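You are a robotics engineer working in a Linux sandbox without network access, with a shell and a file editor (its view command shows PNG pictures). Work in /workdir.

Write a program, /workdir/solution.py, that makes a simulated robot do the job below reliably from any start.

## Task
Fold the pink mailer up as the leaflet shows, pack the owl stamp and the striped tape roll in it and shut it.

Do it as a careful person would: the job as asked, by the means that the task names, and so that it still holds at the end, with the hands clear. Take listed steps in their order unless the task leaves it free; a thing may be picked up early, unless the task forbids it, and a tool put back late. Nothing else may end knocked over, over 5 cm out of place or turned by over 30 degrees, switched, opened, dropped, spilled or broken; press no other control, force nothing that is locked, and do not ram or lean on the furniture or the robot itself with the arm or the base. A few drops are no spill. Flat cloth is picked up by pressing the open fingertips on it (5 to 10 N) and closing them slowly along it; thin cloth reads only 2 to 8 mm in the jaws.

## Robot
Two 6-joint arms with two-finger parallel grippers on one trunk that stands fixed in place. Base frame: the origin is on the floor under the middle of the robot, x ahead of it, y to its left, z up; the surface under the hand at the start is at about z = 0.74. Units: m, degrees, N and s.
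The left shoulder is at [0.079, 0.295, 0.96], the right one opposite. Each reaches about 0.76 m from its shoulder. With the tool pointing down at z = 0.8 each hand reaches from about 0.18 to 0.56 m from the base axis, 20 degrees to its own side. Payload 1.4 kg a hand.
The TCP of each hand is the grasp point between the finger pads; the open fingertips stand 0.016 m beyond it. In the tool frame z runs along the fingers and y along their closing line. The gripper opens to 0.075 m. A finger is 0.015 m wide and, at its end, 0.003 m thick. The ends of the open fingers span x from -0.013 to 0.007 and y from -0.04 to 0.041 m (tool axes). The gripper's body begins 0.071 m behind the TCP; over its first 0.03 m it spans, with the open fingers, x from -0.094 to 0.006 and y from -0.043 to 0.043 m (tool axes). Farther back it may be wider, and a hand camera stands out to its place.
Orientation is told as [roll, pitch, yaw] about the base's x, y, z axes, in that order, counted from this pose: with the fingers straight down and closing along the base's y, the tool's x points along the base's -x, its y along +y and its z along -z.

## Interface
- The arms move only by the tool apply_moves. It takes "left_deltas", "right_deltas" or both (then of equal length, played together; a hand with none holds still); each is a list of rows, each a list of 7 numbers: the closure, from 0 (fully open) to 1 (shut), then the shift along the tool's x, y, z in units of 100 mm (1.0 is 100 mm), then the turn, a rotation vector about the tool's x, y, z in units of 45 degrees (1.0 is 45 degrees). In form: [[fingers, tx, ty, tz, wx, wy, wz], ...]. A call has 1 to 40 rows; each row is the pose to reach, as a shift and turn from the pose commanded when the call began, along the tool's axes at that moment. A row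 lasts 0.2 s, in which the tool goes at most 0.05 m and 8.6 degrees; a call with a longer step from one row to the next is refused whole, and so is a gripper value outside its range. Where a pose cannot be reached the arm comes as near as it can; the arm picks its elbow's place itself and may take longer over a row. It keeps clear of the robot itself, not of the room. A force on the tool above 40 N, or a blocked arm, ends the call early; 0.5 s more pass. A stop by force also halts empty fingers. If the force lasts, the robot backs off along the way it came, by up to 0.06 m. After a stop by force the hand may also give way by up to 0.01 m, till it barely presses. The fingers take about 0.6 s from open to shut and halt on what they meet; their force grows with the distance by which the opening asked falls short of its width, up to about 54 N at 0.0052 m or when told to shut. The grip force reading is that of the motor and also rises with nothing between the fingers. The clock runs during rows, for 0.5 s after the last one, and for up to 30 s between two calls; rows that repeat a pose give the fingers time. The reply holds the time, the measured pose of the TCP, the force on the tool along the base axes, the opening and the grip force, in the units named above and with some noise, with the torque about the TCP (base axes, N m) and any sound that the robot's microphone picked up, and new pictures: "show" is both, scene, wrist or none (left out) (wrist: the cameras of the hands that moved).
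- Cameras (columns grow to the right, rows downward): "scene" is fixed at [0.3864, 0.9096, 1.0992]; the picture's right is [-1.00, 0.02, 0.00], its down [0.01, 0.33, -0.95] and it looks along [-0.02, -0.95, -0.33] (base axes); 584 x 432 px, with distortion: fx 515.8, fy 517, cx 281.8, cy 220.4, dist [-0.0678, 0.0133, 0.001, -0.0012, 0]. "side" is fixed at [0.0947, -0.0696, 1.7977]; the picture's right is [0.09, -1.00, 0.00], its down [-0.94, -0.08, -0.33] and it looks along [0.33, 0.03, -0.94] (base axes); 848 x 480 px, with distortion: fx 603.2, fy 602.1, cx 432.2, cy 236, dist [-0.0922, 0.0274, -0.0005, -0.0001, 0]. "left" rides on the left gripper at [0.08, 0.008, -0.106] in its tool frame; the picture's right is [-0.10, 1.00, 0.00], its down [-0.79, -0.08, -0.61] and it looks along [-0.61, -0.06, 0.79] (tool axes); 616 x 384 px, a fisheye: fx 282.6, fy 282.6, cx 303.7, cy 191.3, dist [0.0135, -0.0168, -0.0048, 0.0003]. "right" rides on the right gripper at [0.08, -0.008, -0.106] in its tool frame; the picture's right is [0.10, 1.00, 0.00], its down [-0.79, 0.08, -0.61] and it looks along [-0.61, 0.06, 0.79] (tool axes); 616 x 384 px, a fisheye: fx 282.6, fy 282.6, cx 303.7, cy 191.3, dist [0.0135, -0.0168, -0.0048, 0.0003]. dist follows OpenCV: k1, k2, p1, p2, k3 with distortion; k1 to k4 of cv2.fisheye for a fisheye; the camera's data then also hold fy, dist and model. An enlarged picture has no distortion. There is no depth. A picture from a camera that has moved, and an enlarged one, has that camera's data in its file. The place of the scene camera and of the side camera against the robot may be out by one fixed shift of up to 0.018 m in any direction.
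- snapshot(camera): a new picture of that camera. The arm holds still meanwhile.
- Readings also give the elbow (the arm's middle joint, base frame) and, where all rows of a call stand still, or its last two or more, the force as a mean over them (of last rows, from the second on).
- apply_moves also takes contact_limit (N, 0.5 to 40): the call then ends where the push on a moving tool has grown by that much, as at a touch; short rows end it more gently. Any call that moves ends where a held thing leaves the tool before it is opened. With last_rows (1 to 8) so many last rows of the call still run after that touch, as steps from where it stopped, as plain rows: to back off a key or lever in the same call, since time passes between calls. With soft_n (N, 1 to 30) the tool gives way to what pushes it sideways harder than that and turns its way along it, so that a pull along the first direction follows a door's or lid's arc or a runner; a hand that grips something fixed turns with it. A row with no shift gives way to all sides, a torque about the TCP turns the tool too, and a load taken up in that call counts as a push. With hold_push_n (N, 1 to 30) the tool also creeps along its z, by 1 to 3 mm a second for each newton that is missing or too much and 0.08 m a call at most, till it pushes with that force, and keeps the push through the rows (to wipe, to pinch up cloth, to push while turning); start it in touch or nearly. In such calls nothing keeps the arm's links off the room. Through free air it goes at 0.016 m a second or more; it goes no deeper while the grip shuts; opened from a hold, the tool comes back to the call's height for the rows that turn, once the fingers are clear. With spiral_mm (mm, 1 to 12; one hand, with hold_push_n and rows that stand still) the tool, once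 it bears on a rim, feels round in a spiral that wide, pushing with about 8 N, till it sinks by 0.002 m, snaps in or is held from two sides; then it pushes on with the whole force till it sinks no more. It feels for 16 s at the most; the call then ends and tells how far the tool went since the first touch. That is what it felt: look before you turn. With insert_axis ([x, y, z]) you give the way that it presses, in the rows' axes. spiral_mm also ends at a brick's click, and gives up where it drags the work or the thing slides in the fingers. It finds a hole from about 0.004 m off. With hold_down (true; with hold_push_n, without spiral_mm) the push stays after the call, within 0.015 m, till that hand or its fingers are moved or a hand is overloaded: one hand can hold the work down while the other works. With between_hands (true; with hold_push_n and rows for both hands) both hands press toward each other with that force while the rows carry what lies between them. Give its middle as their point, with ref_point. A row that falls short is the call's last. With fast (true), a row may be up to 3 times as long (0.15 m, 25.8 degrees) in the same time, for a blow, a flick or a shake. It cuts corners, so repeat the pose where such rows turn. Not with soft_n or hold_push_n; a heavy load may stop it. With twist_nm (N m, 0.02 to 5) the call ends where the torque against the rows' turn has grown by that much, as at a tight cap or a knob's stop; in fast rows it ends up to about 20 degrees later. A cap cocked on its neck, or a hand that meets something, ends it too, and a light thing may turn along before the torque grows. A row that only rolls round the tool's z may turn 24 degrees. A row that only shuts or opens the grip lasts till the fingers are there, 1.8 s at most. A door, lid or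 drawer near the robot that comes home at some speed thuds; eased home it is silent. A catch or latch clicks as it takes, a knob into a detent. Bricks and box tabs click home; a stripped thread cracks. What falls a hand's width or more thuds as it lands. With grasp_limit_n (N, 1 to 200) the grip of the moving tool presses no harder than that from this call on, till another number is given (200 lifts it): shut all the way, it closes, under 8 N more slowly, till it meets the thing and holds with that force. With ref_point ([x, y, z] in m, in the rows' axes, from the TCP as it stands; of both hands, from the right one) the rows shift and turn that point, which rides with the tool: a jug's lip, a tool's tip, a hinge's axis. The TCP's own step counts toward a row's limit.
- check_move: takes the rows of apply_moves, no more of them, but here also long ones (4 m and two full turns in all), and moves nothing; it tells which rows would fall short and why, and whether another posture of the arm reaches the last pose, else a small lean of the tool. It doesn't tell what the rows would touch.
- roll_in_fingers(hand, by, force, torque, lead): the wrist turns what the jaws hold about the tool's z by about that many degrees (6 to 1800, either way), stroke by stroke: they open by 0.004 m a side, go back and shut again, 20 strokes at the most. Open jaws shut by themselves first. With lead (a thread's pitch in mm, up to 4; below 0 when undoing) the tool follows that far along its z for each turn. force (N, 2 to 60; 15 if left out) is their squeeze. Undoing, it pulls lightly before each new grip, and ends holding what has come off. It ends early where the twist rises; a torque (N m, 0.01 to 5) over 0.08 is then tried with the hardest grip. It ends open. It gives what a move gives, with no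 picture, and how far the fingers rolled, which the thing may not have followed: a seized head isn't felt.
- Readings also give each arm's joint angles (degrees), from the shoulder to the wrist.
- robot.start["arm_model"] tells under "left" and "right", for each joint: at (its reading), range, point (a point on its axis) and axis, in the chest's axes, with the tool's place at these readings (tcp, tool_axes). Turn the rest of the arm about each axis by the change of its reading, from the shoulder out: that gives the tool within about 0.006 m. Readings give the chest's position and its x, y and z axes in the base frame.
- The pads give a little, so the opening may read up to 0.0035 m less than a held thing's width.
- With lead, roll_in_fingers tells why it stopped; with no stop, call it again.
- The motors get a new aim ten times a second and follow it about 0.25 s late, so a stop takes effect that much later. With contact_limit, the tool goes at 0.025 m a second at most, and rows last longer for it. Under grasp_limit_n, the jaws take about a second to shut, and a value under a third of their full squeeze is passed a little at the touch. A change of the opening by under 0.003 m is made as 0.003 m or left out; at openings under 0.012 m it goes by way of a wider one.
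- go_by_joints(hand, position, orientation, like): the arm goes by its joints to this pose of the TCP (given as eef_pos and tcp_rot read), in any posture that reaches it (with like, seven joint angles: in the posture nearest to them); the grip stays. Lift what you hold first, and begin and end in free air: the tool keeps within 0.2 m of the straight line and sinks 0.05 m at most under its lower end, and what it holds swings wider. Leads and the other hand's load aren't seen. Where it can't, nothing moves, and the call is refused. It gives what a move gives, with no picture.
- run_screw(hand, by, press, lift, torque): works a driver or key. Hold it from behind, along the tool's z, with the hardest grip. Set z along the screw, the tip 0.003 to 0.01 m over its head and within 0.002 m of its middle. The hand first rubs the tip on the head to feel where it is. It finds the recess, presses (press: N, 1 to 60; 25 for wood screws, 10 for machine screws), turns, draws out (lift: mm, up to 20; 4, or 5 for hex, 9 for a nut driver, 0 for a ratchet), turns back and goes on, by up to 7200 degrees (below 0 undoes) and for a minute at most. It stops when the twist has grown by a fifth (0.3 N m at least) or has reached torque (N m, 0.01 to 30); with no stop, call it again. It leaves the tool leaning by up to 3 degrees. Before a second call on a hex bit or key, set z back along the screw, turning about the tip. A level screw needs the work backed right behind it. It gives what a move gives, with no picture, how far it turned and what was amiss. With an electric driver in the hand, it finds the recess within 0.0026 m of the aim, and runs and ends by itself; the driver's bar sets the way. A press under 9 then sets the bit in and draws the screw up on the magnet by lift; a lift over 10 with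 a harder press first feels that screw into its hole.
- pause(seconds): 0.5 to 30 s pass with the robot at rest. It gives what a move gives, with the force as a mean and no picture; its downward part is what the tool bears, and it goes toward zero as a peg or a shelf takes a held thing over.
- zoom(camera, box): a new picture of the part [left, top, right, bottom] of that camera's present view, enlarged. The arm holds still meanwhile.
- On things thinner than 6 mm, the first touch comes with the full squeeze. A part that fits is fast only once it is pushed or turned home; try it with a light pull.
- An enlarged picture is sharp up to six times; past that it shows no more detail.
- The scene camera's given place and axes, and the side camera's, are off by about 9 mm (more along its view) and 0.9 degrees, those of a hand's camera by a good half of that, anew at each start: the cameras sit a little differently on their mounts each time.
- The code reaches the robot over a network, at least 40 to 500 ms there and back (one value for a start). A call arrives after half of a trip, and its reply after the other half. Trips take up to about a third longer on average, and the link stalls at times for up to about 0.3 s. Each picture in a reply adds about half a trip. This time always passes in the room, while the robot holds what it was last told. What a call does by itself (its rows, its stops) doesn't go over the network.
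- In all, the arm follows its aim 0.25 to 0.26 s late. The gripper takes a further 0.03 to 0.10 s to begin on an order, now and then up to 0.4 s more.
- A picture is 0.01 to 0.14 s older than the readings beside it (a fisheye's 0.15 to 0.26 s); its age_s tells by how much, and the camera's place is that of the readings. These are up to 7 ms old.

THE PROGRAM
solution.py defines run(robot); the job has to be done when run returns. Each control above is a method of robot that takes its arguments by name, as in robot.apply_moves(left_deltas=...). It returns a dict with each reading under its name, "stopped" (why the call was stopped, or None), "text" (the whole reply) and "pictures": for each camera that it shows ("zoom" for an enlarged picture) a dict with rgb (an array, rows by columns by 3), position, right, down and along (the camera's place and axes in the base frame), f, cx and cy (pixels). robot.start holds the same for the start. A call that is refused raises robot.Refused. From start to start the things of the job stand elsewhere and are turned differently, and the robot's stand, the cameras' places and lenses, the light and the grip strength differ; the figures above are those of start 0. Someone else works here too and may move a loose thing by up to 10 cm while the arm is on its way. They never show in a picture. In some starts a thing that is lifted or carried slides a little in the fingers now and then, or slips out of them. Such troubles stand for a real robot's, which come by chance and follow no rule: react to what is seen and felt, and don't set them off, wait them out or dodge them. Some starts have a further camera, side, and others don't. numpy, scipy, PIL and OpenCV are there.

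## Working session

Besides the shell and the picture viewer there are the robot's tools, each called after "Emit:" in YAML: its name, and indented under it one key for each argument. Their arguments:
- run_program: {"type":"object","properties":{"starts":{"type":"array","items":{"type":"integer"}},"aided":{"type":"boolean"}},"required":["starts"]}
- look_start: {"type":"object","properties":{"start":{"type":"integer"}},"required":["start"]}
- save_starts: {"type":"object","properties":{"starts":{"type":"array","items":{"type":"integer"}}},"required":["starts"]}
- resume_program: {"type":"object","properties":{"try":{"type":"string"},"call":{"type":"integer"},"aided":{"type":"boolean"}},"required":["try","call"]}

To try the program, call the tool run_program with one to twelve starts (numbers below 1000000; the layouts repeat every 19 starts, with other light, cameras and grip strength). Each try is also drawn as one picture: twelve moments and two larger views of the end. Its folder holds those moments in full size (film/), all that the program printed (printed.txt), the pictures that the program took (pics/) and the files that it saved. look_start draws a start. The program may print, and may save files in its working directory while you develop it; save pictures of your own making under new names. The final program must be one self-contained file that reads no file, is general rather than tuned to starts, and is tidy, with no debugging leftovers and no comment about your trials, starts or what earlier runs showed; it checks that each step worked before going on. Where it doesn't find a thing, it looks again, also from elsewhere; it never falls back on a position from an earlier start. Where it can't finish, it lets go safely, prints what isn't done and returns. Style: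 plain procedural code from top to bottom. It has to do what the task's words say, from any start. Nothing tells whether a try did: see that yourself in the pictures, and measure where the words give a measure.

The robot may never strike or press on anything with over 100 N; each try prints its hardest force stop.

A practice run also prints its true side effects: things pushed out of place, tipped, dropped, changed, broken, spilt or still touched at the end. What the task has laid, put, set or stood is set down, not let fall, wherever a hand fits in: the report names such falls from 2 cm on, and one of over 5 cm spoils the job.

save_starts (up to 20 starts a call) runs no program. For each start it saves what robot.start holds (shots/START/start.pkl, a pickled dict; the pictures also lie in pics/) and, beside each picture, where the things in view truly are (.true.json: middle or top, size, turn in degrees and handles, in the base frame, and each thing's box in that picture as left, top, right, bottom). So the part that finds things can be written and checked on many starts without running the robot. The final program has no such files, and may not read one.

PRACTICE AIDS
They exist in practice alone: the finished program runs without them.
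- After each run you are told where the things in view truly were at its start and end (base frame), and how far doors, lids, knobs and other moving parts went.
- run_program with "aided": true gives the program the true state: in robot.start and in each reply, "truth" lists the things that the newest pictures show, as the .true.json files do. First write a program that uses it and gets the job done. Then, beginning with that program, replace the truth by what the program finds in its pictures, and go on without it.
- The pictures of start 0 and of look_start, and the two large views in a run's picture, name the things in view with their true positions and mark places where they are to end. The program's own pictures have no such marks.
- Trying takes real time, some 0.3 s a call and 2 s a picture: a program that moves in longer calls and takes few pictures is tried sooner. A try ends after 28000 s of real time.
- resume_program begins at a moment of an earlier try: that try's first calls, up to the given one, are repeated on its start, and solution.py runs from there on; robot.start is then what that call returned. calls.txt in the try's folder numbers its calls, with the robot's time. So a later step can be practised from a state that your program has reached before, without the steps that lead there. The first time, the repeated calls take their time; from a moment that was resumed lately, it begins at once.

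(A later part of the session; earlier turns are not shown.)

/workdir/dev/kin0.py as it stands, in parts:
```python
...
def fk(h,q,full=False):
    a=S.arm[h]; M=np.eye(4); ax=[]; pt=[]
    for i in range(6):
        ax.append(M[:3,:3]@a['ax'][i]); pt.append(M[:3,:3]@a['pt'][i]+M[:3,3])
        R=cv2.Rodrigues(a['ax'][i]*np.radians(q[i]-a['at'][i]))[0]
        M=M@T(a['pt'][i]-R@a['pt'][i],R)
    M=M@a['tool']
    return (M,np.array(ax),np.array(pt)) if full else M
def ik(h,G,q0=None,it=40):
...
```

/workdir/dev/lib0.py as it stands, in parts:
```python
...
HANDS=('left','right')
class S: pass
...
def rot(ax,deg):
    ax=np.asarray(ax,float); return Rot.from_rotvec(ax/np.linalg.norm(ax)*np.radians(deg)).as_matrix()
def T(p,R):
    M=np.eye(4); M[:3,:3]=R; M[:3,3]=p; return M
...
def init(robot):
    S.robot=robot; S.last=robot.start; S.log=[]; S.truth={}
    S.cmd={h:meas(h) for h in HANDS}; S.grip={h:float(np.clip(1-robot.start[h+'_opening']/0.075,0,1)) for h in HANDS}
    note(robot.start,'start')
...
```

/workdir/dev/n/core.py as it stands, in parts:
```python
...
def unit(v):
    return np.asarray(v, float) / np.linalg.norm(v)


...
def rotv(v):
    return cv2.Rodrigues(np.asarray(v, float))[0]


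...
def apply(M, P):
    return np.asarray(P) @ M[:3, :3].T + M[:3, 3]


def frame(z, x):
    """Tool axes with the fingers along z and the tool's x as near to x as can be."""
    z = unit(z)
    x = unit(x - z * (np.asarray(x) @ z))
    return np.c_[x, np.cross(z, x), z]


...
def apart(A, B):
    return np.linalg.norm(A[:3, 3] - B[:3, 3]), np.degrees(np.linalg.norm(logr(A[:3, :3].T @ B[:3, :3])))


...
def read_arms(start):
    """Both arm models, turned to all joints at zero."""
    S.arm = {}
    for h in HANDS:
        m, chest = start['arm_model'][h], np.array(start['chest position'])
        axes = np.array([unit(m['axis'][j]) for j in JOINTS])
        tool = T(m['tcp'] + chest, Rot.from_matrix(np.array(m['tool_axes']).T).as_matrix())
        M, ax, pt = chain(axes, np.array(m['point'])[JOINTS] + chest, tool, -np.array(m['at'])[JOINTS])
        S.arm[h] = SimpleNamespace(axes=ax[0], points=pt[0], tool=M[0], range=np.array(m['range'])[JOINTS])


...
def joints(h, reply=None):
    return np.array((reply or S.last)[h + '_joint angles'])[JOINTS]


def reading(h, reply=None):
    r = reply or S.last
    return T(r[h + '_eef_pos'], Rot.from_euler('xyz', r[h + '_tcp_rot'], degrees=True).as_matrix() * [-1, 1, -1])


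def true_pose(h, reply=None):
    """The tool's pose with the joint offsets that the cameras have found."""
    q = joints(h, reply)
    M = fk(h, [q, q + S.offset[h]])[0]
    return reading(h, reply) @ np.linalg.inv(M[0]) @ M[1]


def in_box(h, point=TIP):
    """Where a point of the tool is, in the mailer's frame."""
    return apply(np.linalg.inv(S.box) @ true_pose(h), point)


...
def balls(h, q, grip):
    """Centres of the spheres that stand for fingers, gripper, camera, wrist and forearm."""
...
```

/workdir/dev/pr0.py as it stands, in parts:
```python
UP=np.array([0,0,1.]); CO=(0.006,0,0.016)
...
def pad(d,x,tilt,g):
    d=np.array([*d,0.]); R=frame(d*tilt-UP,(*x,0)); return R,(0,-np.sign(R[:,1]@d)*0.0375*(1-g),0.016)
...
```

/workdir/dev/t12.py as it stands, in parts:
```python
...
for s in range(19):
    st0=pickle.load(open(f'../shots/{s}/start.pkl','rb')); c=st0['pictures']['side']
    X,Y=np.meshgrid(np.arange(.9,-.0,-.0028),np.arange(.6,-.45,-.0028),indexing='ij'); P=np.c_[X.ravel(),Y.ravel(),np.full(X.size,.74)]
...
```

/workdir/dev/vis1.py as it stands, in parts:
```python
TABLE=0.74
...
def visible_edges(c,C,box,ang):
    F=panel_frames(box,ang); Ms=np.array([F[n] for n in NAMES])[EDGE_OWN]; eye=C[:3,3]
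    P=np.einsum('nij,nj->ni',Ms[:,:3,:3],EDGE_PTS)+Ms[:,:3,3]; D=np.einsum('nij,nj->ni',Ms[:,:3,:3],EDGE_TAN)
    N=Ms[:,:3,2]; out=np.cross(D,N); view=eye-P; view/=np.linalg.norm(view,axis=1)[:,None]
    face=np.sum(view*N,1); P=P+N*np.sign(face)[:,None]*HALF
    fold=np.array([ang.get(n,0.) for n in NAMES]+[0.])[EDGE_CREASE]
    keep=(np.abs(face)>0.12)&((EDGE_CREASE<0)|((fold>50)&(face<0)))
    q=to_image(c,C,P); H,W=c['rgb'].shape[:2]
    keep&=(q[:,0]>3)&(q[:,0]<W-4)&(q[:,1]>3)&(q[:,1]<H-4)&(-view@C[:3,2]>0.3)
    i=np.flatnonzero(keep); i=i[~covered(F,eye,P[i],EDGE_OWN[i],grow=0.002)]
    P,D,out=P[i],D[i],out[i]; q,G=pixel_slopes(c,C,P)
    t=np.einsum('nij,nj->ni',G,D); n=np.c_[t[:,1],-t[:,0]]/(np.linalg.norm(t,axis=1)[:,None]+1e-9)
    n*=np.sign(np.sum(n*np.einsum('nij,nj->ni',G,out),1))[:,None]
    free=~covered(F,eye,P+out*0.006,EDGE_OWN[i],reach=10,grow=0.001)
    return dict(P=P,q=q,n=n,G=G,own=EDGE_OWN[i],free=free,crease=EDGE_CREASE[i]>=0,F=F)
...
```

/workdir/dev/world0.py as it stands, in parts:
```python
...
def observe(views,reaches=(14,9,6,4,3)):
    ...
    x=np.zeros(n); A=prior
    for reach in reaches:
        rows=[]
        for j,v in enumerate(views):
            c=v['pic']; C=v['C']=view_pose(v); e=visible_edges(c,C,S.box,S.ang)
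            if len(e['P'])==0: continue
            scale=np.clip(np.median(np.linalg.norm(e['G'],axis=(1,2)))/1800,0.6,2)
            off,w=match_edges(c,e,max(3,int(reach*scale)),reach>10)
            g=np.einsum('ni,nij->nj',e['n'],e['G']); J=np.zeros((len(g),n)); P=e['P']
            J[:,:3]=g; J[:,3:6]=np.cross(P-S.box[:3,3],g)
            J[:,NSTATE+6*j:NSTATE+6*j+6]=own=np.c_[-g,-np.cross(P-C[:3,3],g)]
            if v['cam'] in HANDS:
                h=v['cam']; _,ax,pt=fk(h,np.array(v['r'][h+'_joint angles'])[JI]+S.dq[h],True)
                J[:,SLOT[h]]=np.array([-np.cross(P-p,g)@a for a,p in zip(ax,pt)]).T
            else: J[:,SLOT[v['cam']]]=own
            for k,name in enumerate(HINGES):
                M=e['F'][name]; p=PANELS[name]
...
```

View /workdir/start0/pics/000_side.png

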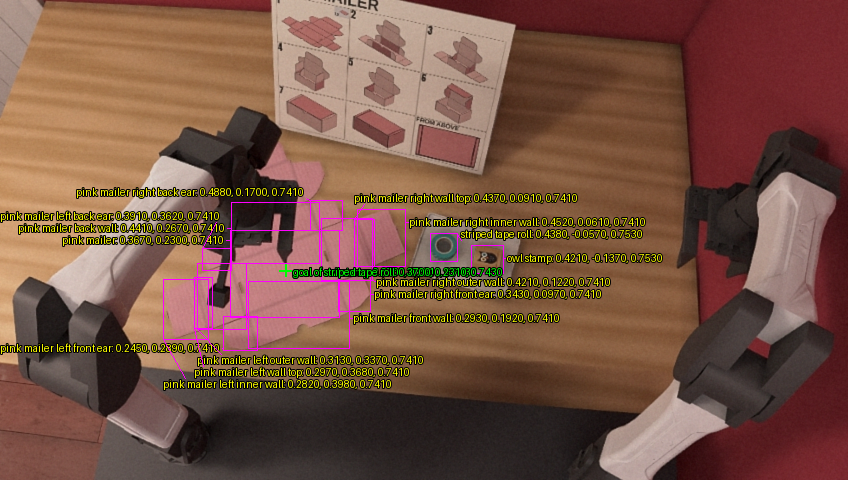

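View /workdir/start0/pics/000_scene.png

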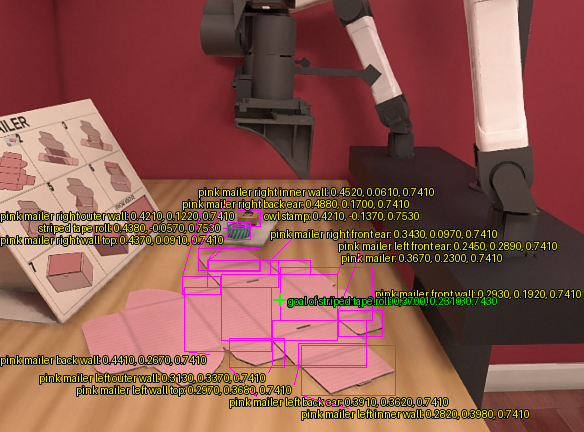

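```bash
cd /workdir/dev/n; cat > model.py <<'EOF'


# ---------------------------------------------------------------- the mailer

HALF = 0.0015


def make_panels():
    """The blank's panels as it lies flat: u to the right, v toward the lid, from the middle of the base."""
    panels = {}

    def add(name, parent, hinge, out, outline):
        outline, out = np.array(outline) / 1000, np.asarray(out, float)
        if cv2.contourArea(outline.astype(np.float32), True) < 0:
            outline = outline[::-1]
        hull = cv2.convexHull(outline.astype(np.float32))[:, 0].astype(float)
        normals = np.array([unit([e[1], -e[0]]) for e in np.roll(hull, -1, 0) - hull])
        grid = np.stack(np.meshgrid(*[np.linspace(a, b, 2 + int((b - a) / 0.009)) for a, b in zip(hull.min(0), hull.max(0))]), -1).reshape(-1, 2)
        limits = np.sum(hull * normals, 1)
        dots = np.r_[grid[(grid @ normals.T - limits).max(1) < 1e-4], hull]
        panels[name] = SimpleNamespace(parent=parent, hinge=out * hinge / 1000 + HALF * UP, out=out, axis=np.cross(out, UP),
                                       length=(outline @ out[:2]).max() - hinge / 1000, outline=outline, normals=normals, limits=limits,
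                                       dots=np.c_[dots, np.full(len(dots), HALF)], chain=panels[parent].chain + [name] if parent else [])

    def mirrored(half):
        return half + [(-u, v) for u, v in half[::-1]]

    add('base', None, 0, V, mirrored([(88.3, -51.6), (88.3, 51.6)]))
    add('front wall', 'base', 51.6, -V, mirrored([(4, -104.5), (8.5, -108), (10.5, -114.3), (85, -114.3), (85, -51.6)]))
    add('back wall', 'base', 51.6, V, mirrored([(85, 51.6), (85, 114.5)]))
    add('lid', 'back wall', 114.5, V, mirrored([(76.5, 114.5), (76.5, 213.5)]))
    add('tuck flap', 'lid', 213.5, V, mirrored([(72.5, 213.5), (72.5, 249), (70.8, 257), (66, 264), (59, 268.7), (51, 270.3)]))
    ear = np.array([(85, 54.7), (128, 54.7), (131.7, 58.5), (131.7, 96.5), (107.5, 110.5), (85, 112)])
    wing = np.array([(76.5, 117), (85, 117.5), (95, 121), (104, 127), (112, 135), (120, 145), (130.5, 159), (130.5, 187.5), (76.5, 206.5)])
    for side, s in SIDE.items():
        def strip(near, wide, far, narrow):
            return [(s * near, -wide), (s * far, -narrow), (s * far, narrow), (s * near, wide)]
        add(side + ' front ear', 'front wall', 85, s * U, ear * [s, -1])
        add(side + ' back ear', 'back wall', 85, s * U, ear * [s, 1])
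        add(side + ' outer wall', 'base', 88.3, s * U, strip(88.3, 52.7, 151.3, 52.7))
        add(side + ' wall top', side + ' outer wall', 151.3, s * U, strip(151.3, 48.9, 158, 48.7))
        add(side + ' inner wall', side + ' wall top', 158, s * U, strip(158, 48.7, 218.5, 45.7))
        add(side + ' lid wing', 'lid', 76.5, s * U, wing * [s, 1])
    return panels


def make_edges():
    """Points along the panels' edges, their directions, their panels and the crease that each lies on."""
    found = []
    for i, (name, p) in enumerate(PANELS.items()):
        for a, b in zip(p.outline, np.roll(p.outline, -1, 0)):
            n, along = max(1, int(np.linalg.norm(b - a) / 0.004)), np.r_[unit(b - a), 0]
            for t in (np.arange(n) + 0.5) / n:
                x = np.r_[a + (b - a) * t, HALF]
                creases = [j for j, (other, q) in enumerate(PANELS.items())
                           if q.parent and name in (other, q.parent) and abs(along @ q.axis) > 0.99 and abs((x - q.hinge) @ q.out) < 1e-4]
                if abs(x[0]) < 0.218 or abs(x[1]) > 0.012:
                    found.append((x, along, i, creases[0] if creases else 0))
    return [np.array(column) for column in zip(*found)]


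PANELS = make_panels()
HINGES = list(PANELS)[1:]
MOVES_WITH = np.array([[k in p.chain for k in HINGES] for p in PANELS.values()])
EDGE_POINTS, EDGE_ALONG, EDGE_PANEL, EDGE_CREASE = make_edges()


def panel_frames(box, angles):
    frames = {'base': box}
    for name in HINGES:
        p = PANELS[name]
        R = rot(p.axis, angles[name])
        frames[name] = frames[p.parent] @ T(p.hinge - R @ p.hinge, R)
    return frames


def obstacles(without=(), **angles):
    """Points on the mailer and on the things around it."""
    frames = panel_frames(S.box, {**S.angles, **angles})
    return np.concatenate([S.room_points, *[apply(frames[k], p.dots) for k, p in PANELS.items() if not set(without) & set(p.chain)]])
EOF
cat > vis.py <<'EOF'


# ---------------------------------------------------------------- pictures

def given_pose(pic):
    return T(pic['position'], Rot.from_matrix(np.c_[pic['right'], pic['down'], pic['along']]).as_matrix())


def project(pic, camera, points):
    X = (np.atleast_2d(points) - camera[:3, 3]) @ camera[:3, :3]
    if pic.get('model') == 'fisheye':
        r = np.hypot(X[:, 0], X[:, 1])
        angle = np.arctan2(r, X[:, 2])
        x, y = X[:, :2].T * angle * np.polyval([*pic['dist'][::-1], 1], angle ** 2) / np.maximum(r, 1e-9)
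    else:
        x, y = X[:, :2].T / np.maximum(X[:, 2], 1e-3)
        if 'dist' in pic:
            (k1, k2, p1, p2, k3), (x, y) = pic['dist'], np.clip([x, y], -1.5, 1.5)
            r2 = x * x + y * y
            s = np.polyval([k3, k2, k1, 1], r2)
            x, y = x * s + 2 * p1 * x * y + p2 * (r2 + 2 * x * x), y * s + p1 * (r2 + 2 * y * y) + 2 * p2 * x * y
    return np.c_[pic['cx'] + pic['f'] * x, pic['cy'] + pic.get('fy', pic['f']) * y]


def edge_normals(pic, camera, points, along):
    """Pixels of edge points, the edges' normals there, and how the pixels move with the points."""
    at = project(pic, camera, points)
    slopes = np.stack([(project(pic, camera, points + 1e-5 * e) - at) / 1e-5 for e in np.eye(3)], 2)
    t = np.einsum('nij,nj->ni', slopes, along)
    return at, np.c_[t[:, 1], -t[:, 0]] / (np.linalg.norm(t, axis=1)[:, None] + 1e-9), slopes


def sample(image, xy, how=cv2.INTER_LINEAR):
    xy = xy.astype(np.float32)
    return cv2.remap(image, xy[..., 0], xy[..., 1], how, borderMode=cv2.BORDER_REPLICATE)


def covered(frames, eye, points, own, reach=0.995, grow=0.002):
    """Which sight lines from the eye pass through a panel other than their own."""
    hit = np.zeros(len(points), bool)
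    for i, (name, p) in enumerate(PANELS.items()):
        M = frames[name]
        e, X = (eye - M[:3, 3]) @ M[:3, :3], (points - M[:3, 3]) @ M[:3, :3]
        t = (HALF - e[2]) / (X[:, 2] - e[2] + 1e-12)
        Q = e[:2] + t[:, None] * (X[:, :2] - e[:2])
        hit |= ((Q @ p.normals.T - p.limits).max(1) < grow) & (t > 0) & (t < reach) & (own != i)
    return hit


def behind_arms(view, points):
    """Which points the arms hide from a camera."""
    eye = view.camera[:3, 3]
    sight = points - eye
    far = np.linalg.norm(sight, axis=1)[:, None]
    B, r = view.arms - eye, np.tile(BALL_RADII, 2)
    ahead = sight / far @ B.T
    return ((np.sum(B * B, 1) - ahead ** 2 < r * r) & (ahead > r + 0.06) & (ahead < far)).any(1)


def visible_edges(view, box, angles, panels=None):
    frames, eye = panel_frames(box, angles), view.camera[:3, 3]
    M = np.array(list(frames.values()))[EDGE_PANEL]
    P, along, normal = np.einsum('nij,nj->ni', M[:, :3, :3], EDGE_POINTS) + M[:, :3, 3], np.einsum('nij,nj->ni', M[:, :3, :3], EDGE_ALONG), M[:, :3, 2]
    sight = (eye - P) / np.linalg.norm(eye - P, axis=1)[:, None]
    facing = np.sum(sight * normal, 1)
    P += normal * np.sign(facing)[:, None] * HALF
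    fold = np.array([0, *[angles[k] for k in HINGES]])[EDGE_CREASE]
    at = project(view.pic, view.camera, P)
    keep = (np.abs(facing) > 0.12) & ((EDGE_CREASE == 0) | (fold > 50) & (facing < 0)) & (sight @ view.camera[:3, 2] < -0.3)
    keep &= ((at > 3) & (at < np.array(view.pic['rgb'].shape[1::-1]) - 4)).all(1)
    i = np.flatnonzero(keep if panels is None else keep & panels[EDGE_PANEL])
    i = i[~covered(frames, eye, P[i], EDGE_PANEL[i]) & ~behind_arms(view, P[i])]
    P, out = P[i], np.cross(along[i], normal[i])
    at, n, slopes = edge_normals(view.pic, view.camera, P, along[i])
    n *= np.sign(np.einsum('ni,nij,nj->n', n, slopes, out))[:, None]
    return SimpleNamespace(points=P, at=at, normal=n, slopes=slopes, panel=EDGE_PANEL[i], crease=EDGE_CREASE[i] > 0, frames=frames,
                           free=~covered(frames, eye, P + out * 0.006, EDGE_PANEL[i], 10, 0.001))


def features(pic):
    """Brightness, blueness, how pink a pixel is, and whether it shows the robot."""
    plain = 'dist' in pic
    im = cv2.GaussianBlur(pic['rgb'].astype(np.float32), (0, 0), 0.7 if plain else 1.2)
    logs = np.log(im + 6)
    red, blue = logs[..., 0] - logs[..., 1], logs[..., 2] - logs[..., 1]
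    pink = ramp(blue, -0.2, -0.08) * np.maximum(ramp(red, 0.1, 0.16), ramp(im[..., 0], 235, 247)) * ramp(red, 0.85, 0.7) * ramp(im[..., 0], 60, 85)
    dark = ((im[..., 0] < 110) & (red < 0.24) & (blue > -0.17)).astype(np.uint8)
    dark = cv2.dilate(cv2.morphologyEx(dark, cv2.MORPH_OPEN, np.ones((5, 5) if plain else (9, 9), np.uint8)), np.ones((7, 7), np.uint8))
    return np.dstack([logs.mean(2), blue, pink, dark]).astype(np.float32)


def ramp(x, low, high):
    return np.clip((x - low) / (high - low), 0, 1)


def match_edges(view, e, reach, outline_only=False):
    """Offset along each edge's normal to the likeliest border of a pink face, and its weight."""
    s, along = np.arange(-reach - 4, reach + 4.01, 0.5), np.c_[-e.normal[:, 1], e.normal[:, 0]]
    strips = sum(sample(view.features, (e.at + k * along)[:, None] + s[:, None] * e.normal[:, None]) for k in (-1.2, 0, 1.2)) / 3

    def at(k):
        return strips[:, 8 + k:strips.shape[1] - 8 + k]

    change, s = at(2) - at(-2), s[8:-8]
    step = np.hypot(change[..., 0], 1.5 * change[..., 1])
    peak = np.pad((step[:, 1:-1] >= step[:, :-2]) & (step[:, 1:-1] > step[:, 2:]), ((0, 0), (1, 1)))
    score = peak * ramp(step, 0.04, 0.16) * np.minimum(at(-4), at(-7))[..., 2] * (np.maximum(at(0), at(4))[..., 3] < 0.3)
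    score = score * np.where(e.free[:, None], 1 - 0.8 * np.maximum(at(5), at(8))[..., 2], 0. if outline_only else 1.)
    score *= np.exp(-0.5 * (s / (0.7 * reach)) ** 2)
    k, row = np.clip(score.argmax(1), 1, len(s) - 2), np.arange(len(score))
    a, b, c = step[row, k - 1], step[row, k], step[row, k + 1]
    return s[k] + 0.5 * np.clip(0.5 * (a - c) / np.minimum(a - 2 * b + c, -1e-6), -1, 1), score[row, k] * (score[row, k] > 0.12)


FINGER_OUTLINE = np.array([(6.5, 19.57, -40), (6.5, 13.33, -25), (6.5, 7.83, -12), (6.5, 6.34, -5), (6.5, 5.53, 0), (6.5, 4.06, 8), (6.5, 3.01, 14),
                           (6.5, 2.55, 16), (6.5, 0, 16), (-4.56, 0, 16), (-11.84, 0, 8), (-18.36, 0, 0), (-24.85, 0, -10), (-31.31, 0, -20)]) / 1000


def find_mount(h, reply):
    """Where a hand's camera sits on its tool, from the outline of the open fingers, and how much of it fits."""
    pic = reply['pictures'][h]
    given = np.linalg.inv(reading(h, reply)) @ given_pose(pic)
    P, along = [], []
    for s in (-1, 1):
        outline = (FINGER_OUTLINE + HALF_OPEN * V) * [1, s, 1]
        for a, b, n in zip(outline, outline[1:], [5, 5, 4, 3, 4, 4, 1, 2, 3, 3, 3, 3, 3]):
            P += [a + (b - a) * t for t in (np.arange(n) + 0.5) / n]
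            along += [(a - b) * s] * n
    P, red = np.array(P), cv2.GaussianBlur(pic['rgb'][..., 0].astype(np.float32), (0, 0), 0.7)
    prior, x, mount = np.diag(np.repeat([0.004, 0.006], 3) ** -2), np.zeros(6), given
    for reach in (20, 14, 10, 6, 4, 3, 3):
        at, normal, slopes = edge_normals(pic, mount, P, np.array(along))
        s = np.arange(-reach - 1, reach + 1.01, 0.25)
        strips = sample(red, at[:, None] + s[:, None] * normal[:, None], cv2.INTER_CUBIC)
        step = (strips[:, 8:] - strips[:, :-8]) * (strips[:, :-8] < 140)
        offset, found = s[4:-4][step.argmax(1)], step.max(1) > 25
        g = np.einsum('ni,nij->nj', normal, slopes)
        J, dx = -np.c_[g, np.cross(P - mount[:3, 3], g)], np.zeros(6)
        for i in range(6):
            w = found / (1 + ((offset - J @ dx) / max(0.6, reach / 4 * (3 - i))) ** 2)
            dx = np.linalg.solve(J.T @ (J * w[:, None]) + prior, J.T @ (w * offset) - prior @ x)
        x += dx
        mount = nudged(given, x)
    return mount, np.mean(found & (np.abs(offset - J @ dx) < 0.7))


def nudged(M, x):
    return T(M[:3, 3] + x[:3], rotv(x[3:6]) @ M[:3, :3])
EOF
cat > world.py <<'EOF'


# ---------------------------------------------------------------- keeping track

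SLOTS = {name: slice(6 * i, 6 * i + 6) for i, name in enumerate(('box', 'left', 'right', 'scene', 'side'))}
FIRST_HINGE = 30
STATES = FIRST_HINGE + len(HINGES)


def set_up(robot):
    """The filter holds the mailer's place and folds, the arms' joint offsets and the fixed cameras' errors."""
    S.robot, S.last = robot, robot.start
    read_arms(robot.start)
    S.command = {h: reading(h) for h in HANDS}
    S.grip = {h: float(np.clip(1 - robot.start[h + '_opening'] / (2 * HALF_OPEN), 0, 1)) for h in HANDS}
    S.fixed = {k: pic for k, pic in robot.start['pictures'].items() if k not in HANDS}
    S.angles, S.offset = dict.fromkeys(HINGES, 0.), {k: np.zeros(6) for k in list(SLOTS)[1:]}
    S.seen_at = {h: joints(h) for h in HANDS}
    S.mount = {h: find_mount(h, robot.start)[0] for h in HANDS}
    arm, camera = np.radians([0.8, 0.8, 0.8, 2.5, 2.5, 3.5]), np.repeat([0.012, np.radians(0.8)], 3)
    S.spread = np.diag(np.r_[0.02, 0.02, 0.002, 1e-4, 1e-4, 0.05, arm, arm, camera, camera, np.full(len(HINGES), 0.002)] ** 2)


def loosen(shift, turn):
    """The mailer may have slid by about this much."""
    S.spread[[0, 1, 5], [0, 1, 5]] += np.array([shift, shift, np.radians(turn)]) ** 2


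def expect(name, angle, spread):
    i = FIRST_HINGE + HINGES.index(name)
    S.spread[i, :] = S.spread[:, i] = 0
    S.spread[i, i], S.angles[name] = np.radians(spread) ** 2, float(angle)


def place_camera(view):
    if view.name in HANDS:
        camera = true_pose(view.name, view.reply) @ S.mount[view.name]
    else:
        camera, fixed = given_pose(view.pic), S.offset[view.name]
        camera = nudged(camera, fixed)
    view.camera = nudged(camera, view.error)


def view_of(name, pic, reply):
    arms = [balls(h, joints(h, reply) + S.offset[h], 1 - reply[h + '_opening'] / (2 * HALF_OPEN))[0] for h in HANDS]
    view = SimpleNamespace(name=name, pic=pic, reply=reply, features=features(pic), error=np.zeros(6), arms=np.concatenate(arms))
    place_camera(view)
    return view


def picture(name, middle=(0, 0.02, 0.03), radius=0.2):
    """A new view; that of a fixed camera is enlarged round a point in the mailer's frame."""
    if name in HANDS:
        return view_of(name, note(S.robot.snapshot(camera=name))['pictures'][name], S.last)
    pic, point = S.fixed[name], apply(S.box, middle)
    size = np.array(pic['rgb'].shape[1::-1])
    half = np.minimum(pic['f'] * radius / np.linalg.norm(point - pic['position']) * size / size[1], size / 2)
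    centre = np.clip(project(pic, nudged(given_pose(pic), S.offset[name]), point)[0], half, size - half)
    return view_of(name, note(S.robot.zoom(camera=name, box=[int(x) for x in (*centre - half, *centre + half)]))['pictures']['zoom'], S.last)


def edge_rows(view, reach, columns, own):
    """The misfits of the mailer's edges in a view, and how they change with what the filter holds."""
    e = visible_edges(view, S.box, S.angles)
    if not len(e.points):
        return None
    scale = np.clip(np.median(np.linalg.norm(e.slopes, axis=(1, 2))) / 1800, 0.6, 2)
    offset, weight = match_edges(view, e, max(3, int(reach * scale)), reach > 10)
    g, P = np.einsum('ni,nij->nj', e.normal, e.slopes), e.points
    J = np.zeros((len(P), columns))
    J[:, SLOTS['box']] = np.c_[g, np.cross(P - S.box[:3, 3], g)]
    J[:, own] = J[:, SLOTS[view.name]] = -np.c_[g, np.cross(P - view.camera[:3, 3], g)]
    if view.name in HANDS:
        _, axes, points = fk(view.name, joints(view.name, view.reply) + S.offset[view.name])
        J[:, SLOTS[view.name]] = np.array([-np.cross(P - p, g) @ a for a, p in zip(axes[0], points[0])]).T
    for k, name in enumerate(HINGES):
        M, p = e.frames[name], PANELS[name]
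        J[:, FIRST_HINGE + k] = MOVES_WITH[e.panel, k] * (np.cross(P - apply(M, p.hinge), g) @ M[:3, :3] @ p.axis)
    noise = np.hypot(0.6, np.linalg.norm(g, axis=1) * np.where(e.crease, 0.0012, 0.0005))
    return J, offset, weight, noise, np.maximum(noise * 1.5, reach * scale / 5), e.panel


def observe(views, reaches=(14, 9, 6, 4, 3)):
    """One filter update from some views; gives the share of the expected edges that were found."""
    for view in views:
        if view.name in HANDS:
            h, q = view.name, joints(view.name, view.reply)
            moved, S.seen_at[h] = min(np.linalg.norm(q - S.seen_at[h]), 90), q
            S.spread[SLOTS[h], SLOTS[h]] += np.diag(np.radians(np.array([0.3, 0.5, 0.5, 1, 1, 1]) * (0.03 + moved / 150)) ** 2)
    n, own = STATES + 6 * len(views), [slice(STATES + 6 * j, STATES + 6 * j + 6) for j in range(len(views))]
    prior = np.diag(np.r_[np.zeros(STATES), np.tile(np.repeat([0.0003, 0.001], 3), len(views)) ** -2])
    prior[:STATES, :STATES] = np.linalg.inv(S.spread)
    x = np.zeros(n)
    for reach in reaches:
        rows = [r for r in (edge_rows(view, reach, n, slot) for view, slot in zip(views, own)) if r]
        if not rows:
            return 0.
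        (J, offset, weight, noise, tolerance, panel), dx = map(np.concatenate, zip(*rows)), np.zeros(n)
        for i in range(6):
            w = weight / (1 + ((offset - J @ dx) / (tolerance * max(1, 3 - i))) ** 2) ** 2 / noise ** 2 / 6
            information = J.T @ (J * w[:, None]) + prior
            dx = np.linalg.solve(information, J.T @ (w * offset) - prior @ x)
        x += dx
        S.box = nudged(S.box, dx)
        for name in S.offset:
            S.offset[name] = S.offset[name] + (np.degrees if name in HANDS else np.asarray)(dx[SLOTS[name]])
        for name, change in zip(HINGES, np.degrees(dx[FIRST_HINGE:])):
            S.angles[name] += change
        for view, slot in zip(views, own):
            view.error = view.error + dx[slot]
            place_camera(view)
    spread = np.linalg.inv(information)[:STATES, :STATES]
    S.spread = (spread + spread.T) / 2
    return np.mean((weight > 0) & (np.abs(offset - J @ dx) < 2 * noise))


def agreement(view, angles, name):
    """How much of a flap's outline shows in a view if the folds stand at these angles."""
    e = visible_edges(view, S.box, angles, MOVES_WITH[:, HINGES.index(name)])
    if not len(e.points):
        return 0.
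    offset, weight = match_edges(view, e, 4)
    return np.sum(weight * np.exp(-0.5 * (offset / 2.5) ** 2))


def scan(views, name, low, high):
    """Finds a fold's angle within a range."""
    angles = np.arange(low, high + 0.1, 2.)
    scores = [sum(agreement(view, {**S.angles, name: a}, name) for view in views) for a in angles]
    expect(name, angles[np.argmax(scores)], 3)
EOF
cat > dbg.py <<'EOF'


# ---------------------------------------------------------------- DEBUG
import pickle, time, base64, zlib
np.set_printoptions(formatter={'all':lambda x:'%g'%x},linewidth=200)
class D: log=[]; truth={}; k=0; cheat=True; calls=0; pics=True
_note=note
def note(r):
    _note(r); D.calls+=1
    for t in r.get('truth') or []: D.truth[t['name']]=t
    D.log.append(dict(r={k:v for k,v in r.items()},state=state()))
    msg=[x for x in r['text'].split('\n') if not re.match(r'(time_s|stops so far|left_|right_|chest|(left|right) joints allow|zoom|picture|a new|the picture)',x)]
    if msg and 'left_eef_pos' in r and not r.get('pictures'): print('   MSG',D.calls,[m[:170] for m in msg])
    return r
def state(): return pickle.dumps({k:v for k,v in vars(S).items() if k not in ('robot','last','fixed','arm')})
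def dump(): pickle.dump(D.log,open('log.pkl','wb'))
def tang(): return {k:D.truth['pink mailer '+k]['now'] for k in HINGES if 'pink mailer '+k in D.truth}
def tbox():
    t=D.truth['pink mailer']; return T([*t['centre'][:2],TABLE],rot(UP,t['yaw']))
def short(k): return ''.join(w[0] for w in k.split())
def push(h):
    q=joints(h); M,ax,pt=fk(h,q); dq=np.radians(ik(h,S.command[h])[0]-ik(h,reading(h))[0])
    J=np.cross(ax[0],apply(M[0],TIP)-pt[0]); w=1/np.array([.5,.5,.5,.1,.1,.1])
    return S.box[:3,:3].T@np.linalg.lstsq(J*w[:,None],STIFFNESS*dq*w,rcond=None)[0]
def line(tag,*hp):
    s='%d %s t%.0f'%(D.calls,tag,S.last['time_s'])
    for h,p in zip(hp[::2],hp[1::2]): s+=' %s%s F%s o%.1f'%(h[0],np.round(in_box(h,p)*1000,1),np.round(push(h),1),S.last[h+'_opening']*1000)
    if 'pink mailer' in D.truth:
        e=np.linalg.inv(S.box)@tbox(); s+=' box%s'%np.round([*e[:2,3]*1000,np.degrees(np.arctan2(e[1,0],e[0,0])),D.truth['pink mailer']['tilt']],1)
    print(s,*['%s=%g'%(short(k),a) for k,a in tang().items() if abs(a)>0.9])
def draw(v,k=2):
    im=cv2.resize(v.pic['rgb'][:,:,::-1],None,fx=k,fy=k,interpolation=cv2.INTER_CUBIC); e=visible_edges(v,S.box,S.angles)
    if len(e.at):
        off,w=match_edges(v,e,3)
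        for q,o,ww in zip(e.at,off,w): cv2.circle(im,tuple(((q+0.5)*k-0.5).round().astype(int)),1,(0,255,0) if ww>0 and abs(o)<1.5 else (255,0,0),-1)
    return im
def cheat():
    for k,a in tang().items():
        if abs(a-S.angles[k])>1: expect(k,a,1)
    e=np.linalg.inv(S.box)@tbox()
    if apart(e,np.eye(4))[0]>0.012 or apart(e,np.eye(4))[1]>3: print('   box reset',e[:3,3]); S.box=tbox(); loosen(.005,1)
_observe=observe
def observe(views,*a,**kw):
    if D.cheat and D.truth: cheat()
    s=_observe(views,*a,**kw)
    if D.pics:
        for v in views: cv2.imwrite('v%03d_%s.jpg'%(D.calls,v.name),draw(v,2 if v.name in HANDS else 1))
    ta=tang(); bad=['%s:%.0f/%g'%(short(k),S.angles[k],ta[k]) for k in ta if abs(S.angles[k]-ta[k])>2.5]
    line('see %s %.2f %s'%(','.join(v.name for v in views),s,' '.join(bad)))
    return s
def begin(robot):
    set_up(robot); S.box=np.eye(4); note(robot.start); D.calls=0
    if 'SAVED' in globals():
        vars(S).update(pickle.loads(zlib.decompress(base64.b64decode(SAVED)))); S.fixed=S.fixed_meta; D.calls=SAVED_CALL; D.log=[None]*(SAVED_CALL+1); return
    S.fixed_meta={k:{**p,'rgb':np.zeros((*p['rgb'].shape[:2],0),np.uint8)} for k,p in S.fixed.items()}
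    S.box=tbox(); S.room_points=np.array([[2.,0,0]])
    vs=[view_of(k,p,robot.start) for k,p in robot.start['pictures'].items()]
    observe([v for v in vs if v.name not in HANDS],(20,14,9,6,4,3))
    observe([v for v in vs if v.name in HANDS],(30,24,14,9,6,4,3))
EOF
cat > t.py <<'EOF'
import pickle,json,sys,time
for f in ('core','model','vis','world','dbg'): exec(open('/workdir/dev/n/%s.py'%f).read())
class R: pass
def load(n):
    r=R(); r.start=pickle.load(open('/workdir/shots/%d/start.pkl'%n,'rb')); tr={}
    import glob
    for f in glob.glob('/workdir/shots/%d/pics/*.true.json'%n):
        j=json.load(open(f))
        for t in (j if isinstance(j,list) else j['things']): tr[t['name']]=t
    r.start['truth']=list(tr.values()); D.truth={}; D.pics=False; return r
if __name__=='__main__':
    for n in (0,4,6,10):
        t=time.time(); begin(load(n)); print(time.time()-t,{k:v.round(3) for k,v in S.offset.items()})
EOF
ls /workdir/shots/4 /workdir/shots/4/pics; head -c 700 /workdir/shots/4/pics/*side.true.json; python3 t.py
```

```text
/workdir/shots/4:
pics
start.pkl

/workdir/shots/4/pics:
000_left.json
000_left.png
000_left.true.json
000_right.json
000_right.png
000_right.true.json
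000_scene.json
000_scene.png
000_scene.true.json
000_side.json
000_side.png
000_side.true.json
{"time_s": 0.0, "things": [{"name": "pink mailer", "centre": [0.31, 0.173, 0.741], "size": [0.176, 0.103, 0.003], "yaw": -79.0, "tilt": 0, "foot_top_z": [0.74, 0.743], "box": [460, 279, 513, 352]}, {"name": "owl stamp", "centre": [0.464, -0.177, 0.753], "size": [0.042, 0.05, 0.019], "yaw": -169.0, "tilt": 0, "foot_top_z": [0.744, 0.763], "box": [470, 162, 489, 182]}, {"name": "pink mailer inside", "top": [0.314, 0.174, 0.743], "size": [0.132, 0.076], "yaw": -79.0}, {"name": "striped tape roll", "centre": [0.473, -0.258, 0.753], "size": [0.048, 0.048, 0.018], "yaw": 6.0, "tilt": 0, "foot_top_z": [0.744, 0.762], "box": [477, 140, 495, 158]}, {"name": "pink mailer back wall", "centre": [0.391, 0 see scene,side 0.97  t0 box[-8.4 -0.2 0.2 0]
0 see right,left 0.64  t0 box[-2.2 -3 0.2 0]
0.22568631172180176 {'left': array([0.185, -0.055, -0.099, -0.979, 1.539, 3.092]), 'right': array([-0.053, -0.04, -0.06, -0.464, -0.901, 1.349]), 'scene': array([-0.003, 0.009, 0.007, -0.002, 0.011, -0.007]), 'side': array([0.002, 0.005, -0.007, -0.001, 0.003, 0.002])}
0 see scene,side 0.90  t0 box[15.3 7 -0.5 0]
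   box reset [0.0152654 0.00700312 0.000165256]
0 see right,left 0.91  t0 box[-5.7 -8.7 0.2 0]
0.19170737266540527 {'left': array([0.643, -0.334, 0.05, -2.924, -0.645, -2.396]), 'right': array([0.026, 0.175, -0.255, -1.527, 1.968, -0.612]), 'scene': array([0.009, -0.015, -0.002, 0.001, -0.013, -0.002]), 'side': array([0.004, 0.006, 0.008, 0.008, -0.006, 0.011])}
0 see scene,side 0.99  t0 box[11.5 4.9 -0.3 0]
   box reset [0.0114965 0.00485138 -0.00031133]
0 see right,left 0.90  t0 box[3.1 -9.6 0.4 0]
0.18686819076538086 {'left': array([0.42, -0.533, 0.076, -3.199, 0.138, -0.96]), 'right': array([-0.605, 0.083, -0.292, -1.384, -0.392, 5.699]), 'scene': array([0.015, -0.008, -0.008, 0.009, 0.01, 0.002]), 'side': array([-0.001, 0.004, -0.001, 0.001, 0.003, 0.001])}
0 see scene,side 0.94  t0 box[-0.1 6.5 0.4 0]
0 see right,left 0.88  t0 box[7.1 0.7 0.2 0]
0.19048857688903809 {'left': array([0.124, 0.932, -0.121, 2.343, 3.684, 1.751]), 'right': array([0.824, 0.041, 0.368, -0.085, 0.136, 1.067]), 'scene': array([-0.005, 0.012, 0.006, 0.014, 0.003, -0.005]), 'side': array([-0.002, 0.002, -0.008, 0.005, 0, 0.014])}
```

```bash
cd /workdir/dev/n; cat > t2.py <<'EOF'
import pickle,glob
exec(open('core.py').read())
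np.set_printoptions(precision=2,suppress=True,linewidth=200)
for run in ('002','003','004','005','008','010','013','015'):
    f=glob.glob('/workdir/runs/%s*/log.pkl'%run)
    if not f: continue
    L=pickle.load(open(f[0],'rb')); read_arms(L[0]['r']); print(run)
    for h in HANDS:
        prev=None; rows=[]
        for l in L:
            r=l['r']
            if 'left_eef_pos' not in r or l['tag'] not in('move','start'): continue
            q=joints(h,r); e=ik(h,l['cmd'][h])[0]-ik(h,reading(h,r))[0]
            if prev is not None and reading(h,r)[2,3]>0.772 and np.abs(q-prev).max()>1 and not r['stopped']: rows.append(np.r_[q-prev,e])
            prev=q
        rows=np.array(rows)
        if len(rows)<3: continue
        print(' ',h,len(rows))
        for j in range(6):
            p=rows[rows[:,j]>1,6+j]; n=rows[rows[:,j]<-1,6+j]
            print('    J%d +'%j,p[:9],'-',n[:9])
EOF
python3 t2.py | head -120
```

```text
003
  left 7
    J0 + [-0.08 -0.14 -0.23] - [-0.51 -0.12 -0.23 -0.06]
    J1 + [0.7  0.08] - [ 0.94 -0.56 -0.26 -0.25 -0.05]
    J2 + [-0.93 -0.1   0.2  -0.03  0.08 -0.21] - [-0.03]
    J3 + [0.02] - [ 0.04 -0.42  0.01]
    J4 + [-1.] - []
    J5 + [0.03 0.38 0.07 0.34] - [-0.51 -0.04 -0.43]
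004
  left 9
    J0 + [12.81 10.59  6.2 ] - [13.5  15.12]
    J1 + [ 6.23 19.31] - [-4.06 11.99  6.42]
    J2 + [23.19 18.21  7.47 -0.48 -4.07] - [2.27 4.35 6.92]
    J3 + [-16.88 -16.88 -16.49 -16.5 ] - [-23.09 -27.84 -21.95 -16.23]
    J4 + [15.52 15.15] - []
    J5 + [64.55 63.8  61.91 57.46] - [65.89]
  right 4
    J0 + [-0.97 -2.16] - []
    J1 + [75.31 -1.33 -1.49] - [85.84]
    J2 + [-159.35   -2.1 ] - [-134.09]
    J3 + [] - [74.92  4.51  2.22]
    J4 + [] - [-14.34]
    J5 + [] - [-57.84]
005
  left 5
    J0 + [-0.35 -0.12] - []
    J1 + [0.52] - [-0.14 -0.46 -0.25 -0.38]
    J2 + [0.34 0.19 0.18] - [-0.21 -0.24]
    J3 + [0.48 0.19 0.45] - [-0.28 -0.71]
    J4 + [-0.42] - []
    J5 + [] - [-0.21]
008
  left 5
    J0 + [-0.43] - []
    J1 + [] - [-0.16 -0.14 -0.25 -0.25 -0.18]
    J2 + [0.33] - [-0.44 -0.27 -0.27 -0.41]
    J3 + [0.47 0.4  0.43] - [-0.49]
    J4 + [-0.35] - []
    J5 + [] - [-0.32 -0.11 -0.36]
010
  left 6
    J0 + [0.92] - [-0.19 -0.11]
    J1 + [ 0.24  0.48  0.63 -0.88] - [-0.16 -0.33]
    J2 + [0.07] - [ 0.23 -0.8   0.58  0.75]
    J3 + [ 0.41  2.11  1.33 -0.64] - [-0.45 -0.25]
    J4 + [] - [-0.44]
    J5 + [0.34 0.85] - [-0.43 -0.23]
013
  left 14
    J0 + [1.09 0.47 0.43 0.55 0.26 0.37] - [-0.3  -0.26 -0.21 -0.19 -0.21]
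    J1 + [0.42 0.17 0.53 0.52 0.1  0.15 0.21] - [ 0.03 -0.14 -0.57]
    J2 + [-0.24  0.53  0.43] - [-0.38 -0.11 -0.17 -0.1 ]
    J3 + [0.92 0.46 0.25] - [-0.31 -0.66 -0.08 -0.19 -1.13]
    J4 + [-4.13 -0.26] - [-0.52 -0.81 -0.57 -1.47]
    J5 + [1.07 0.58 0.68 0.69 0.36 0.62] - [-0.63 -0.19 -0.14 -0.2  -0.23]
015
  left 11
    J0 + [] - [-0.3  0. ]
    J1 + [0.29 0.  ] - [ 0.44 -0.24 -0.04]
    J2 + [0.21 0.2  0.1 ] - [-0.37 -0.34  0.  ]
    J3 + [0.03 0.6  0.48 0.15 0.4  0.23 0.46 0.  ] - [-0.6  -0.53 -0.81]
    J4 + [] - [0.]
    J5 + [0.13 0.31] - [-0.15  0.  ]
```

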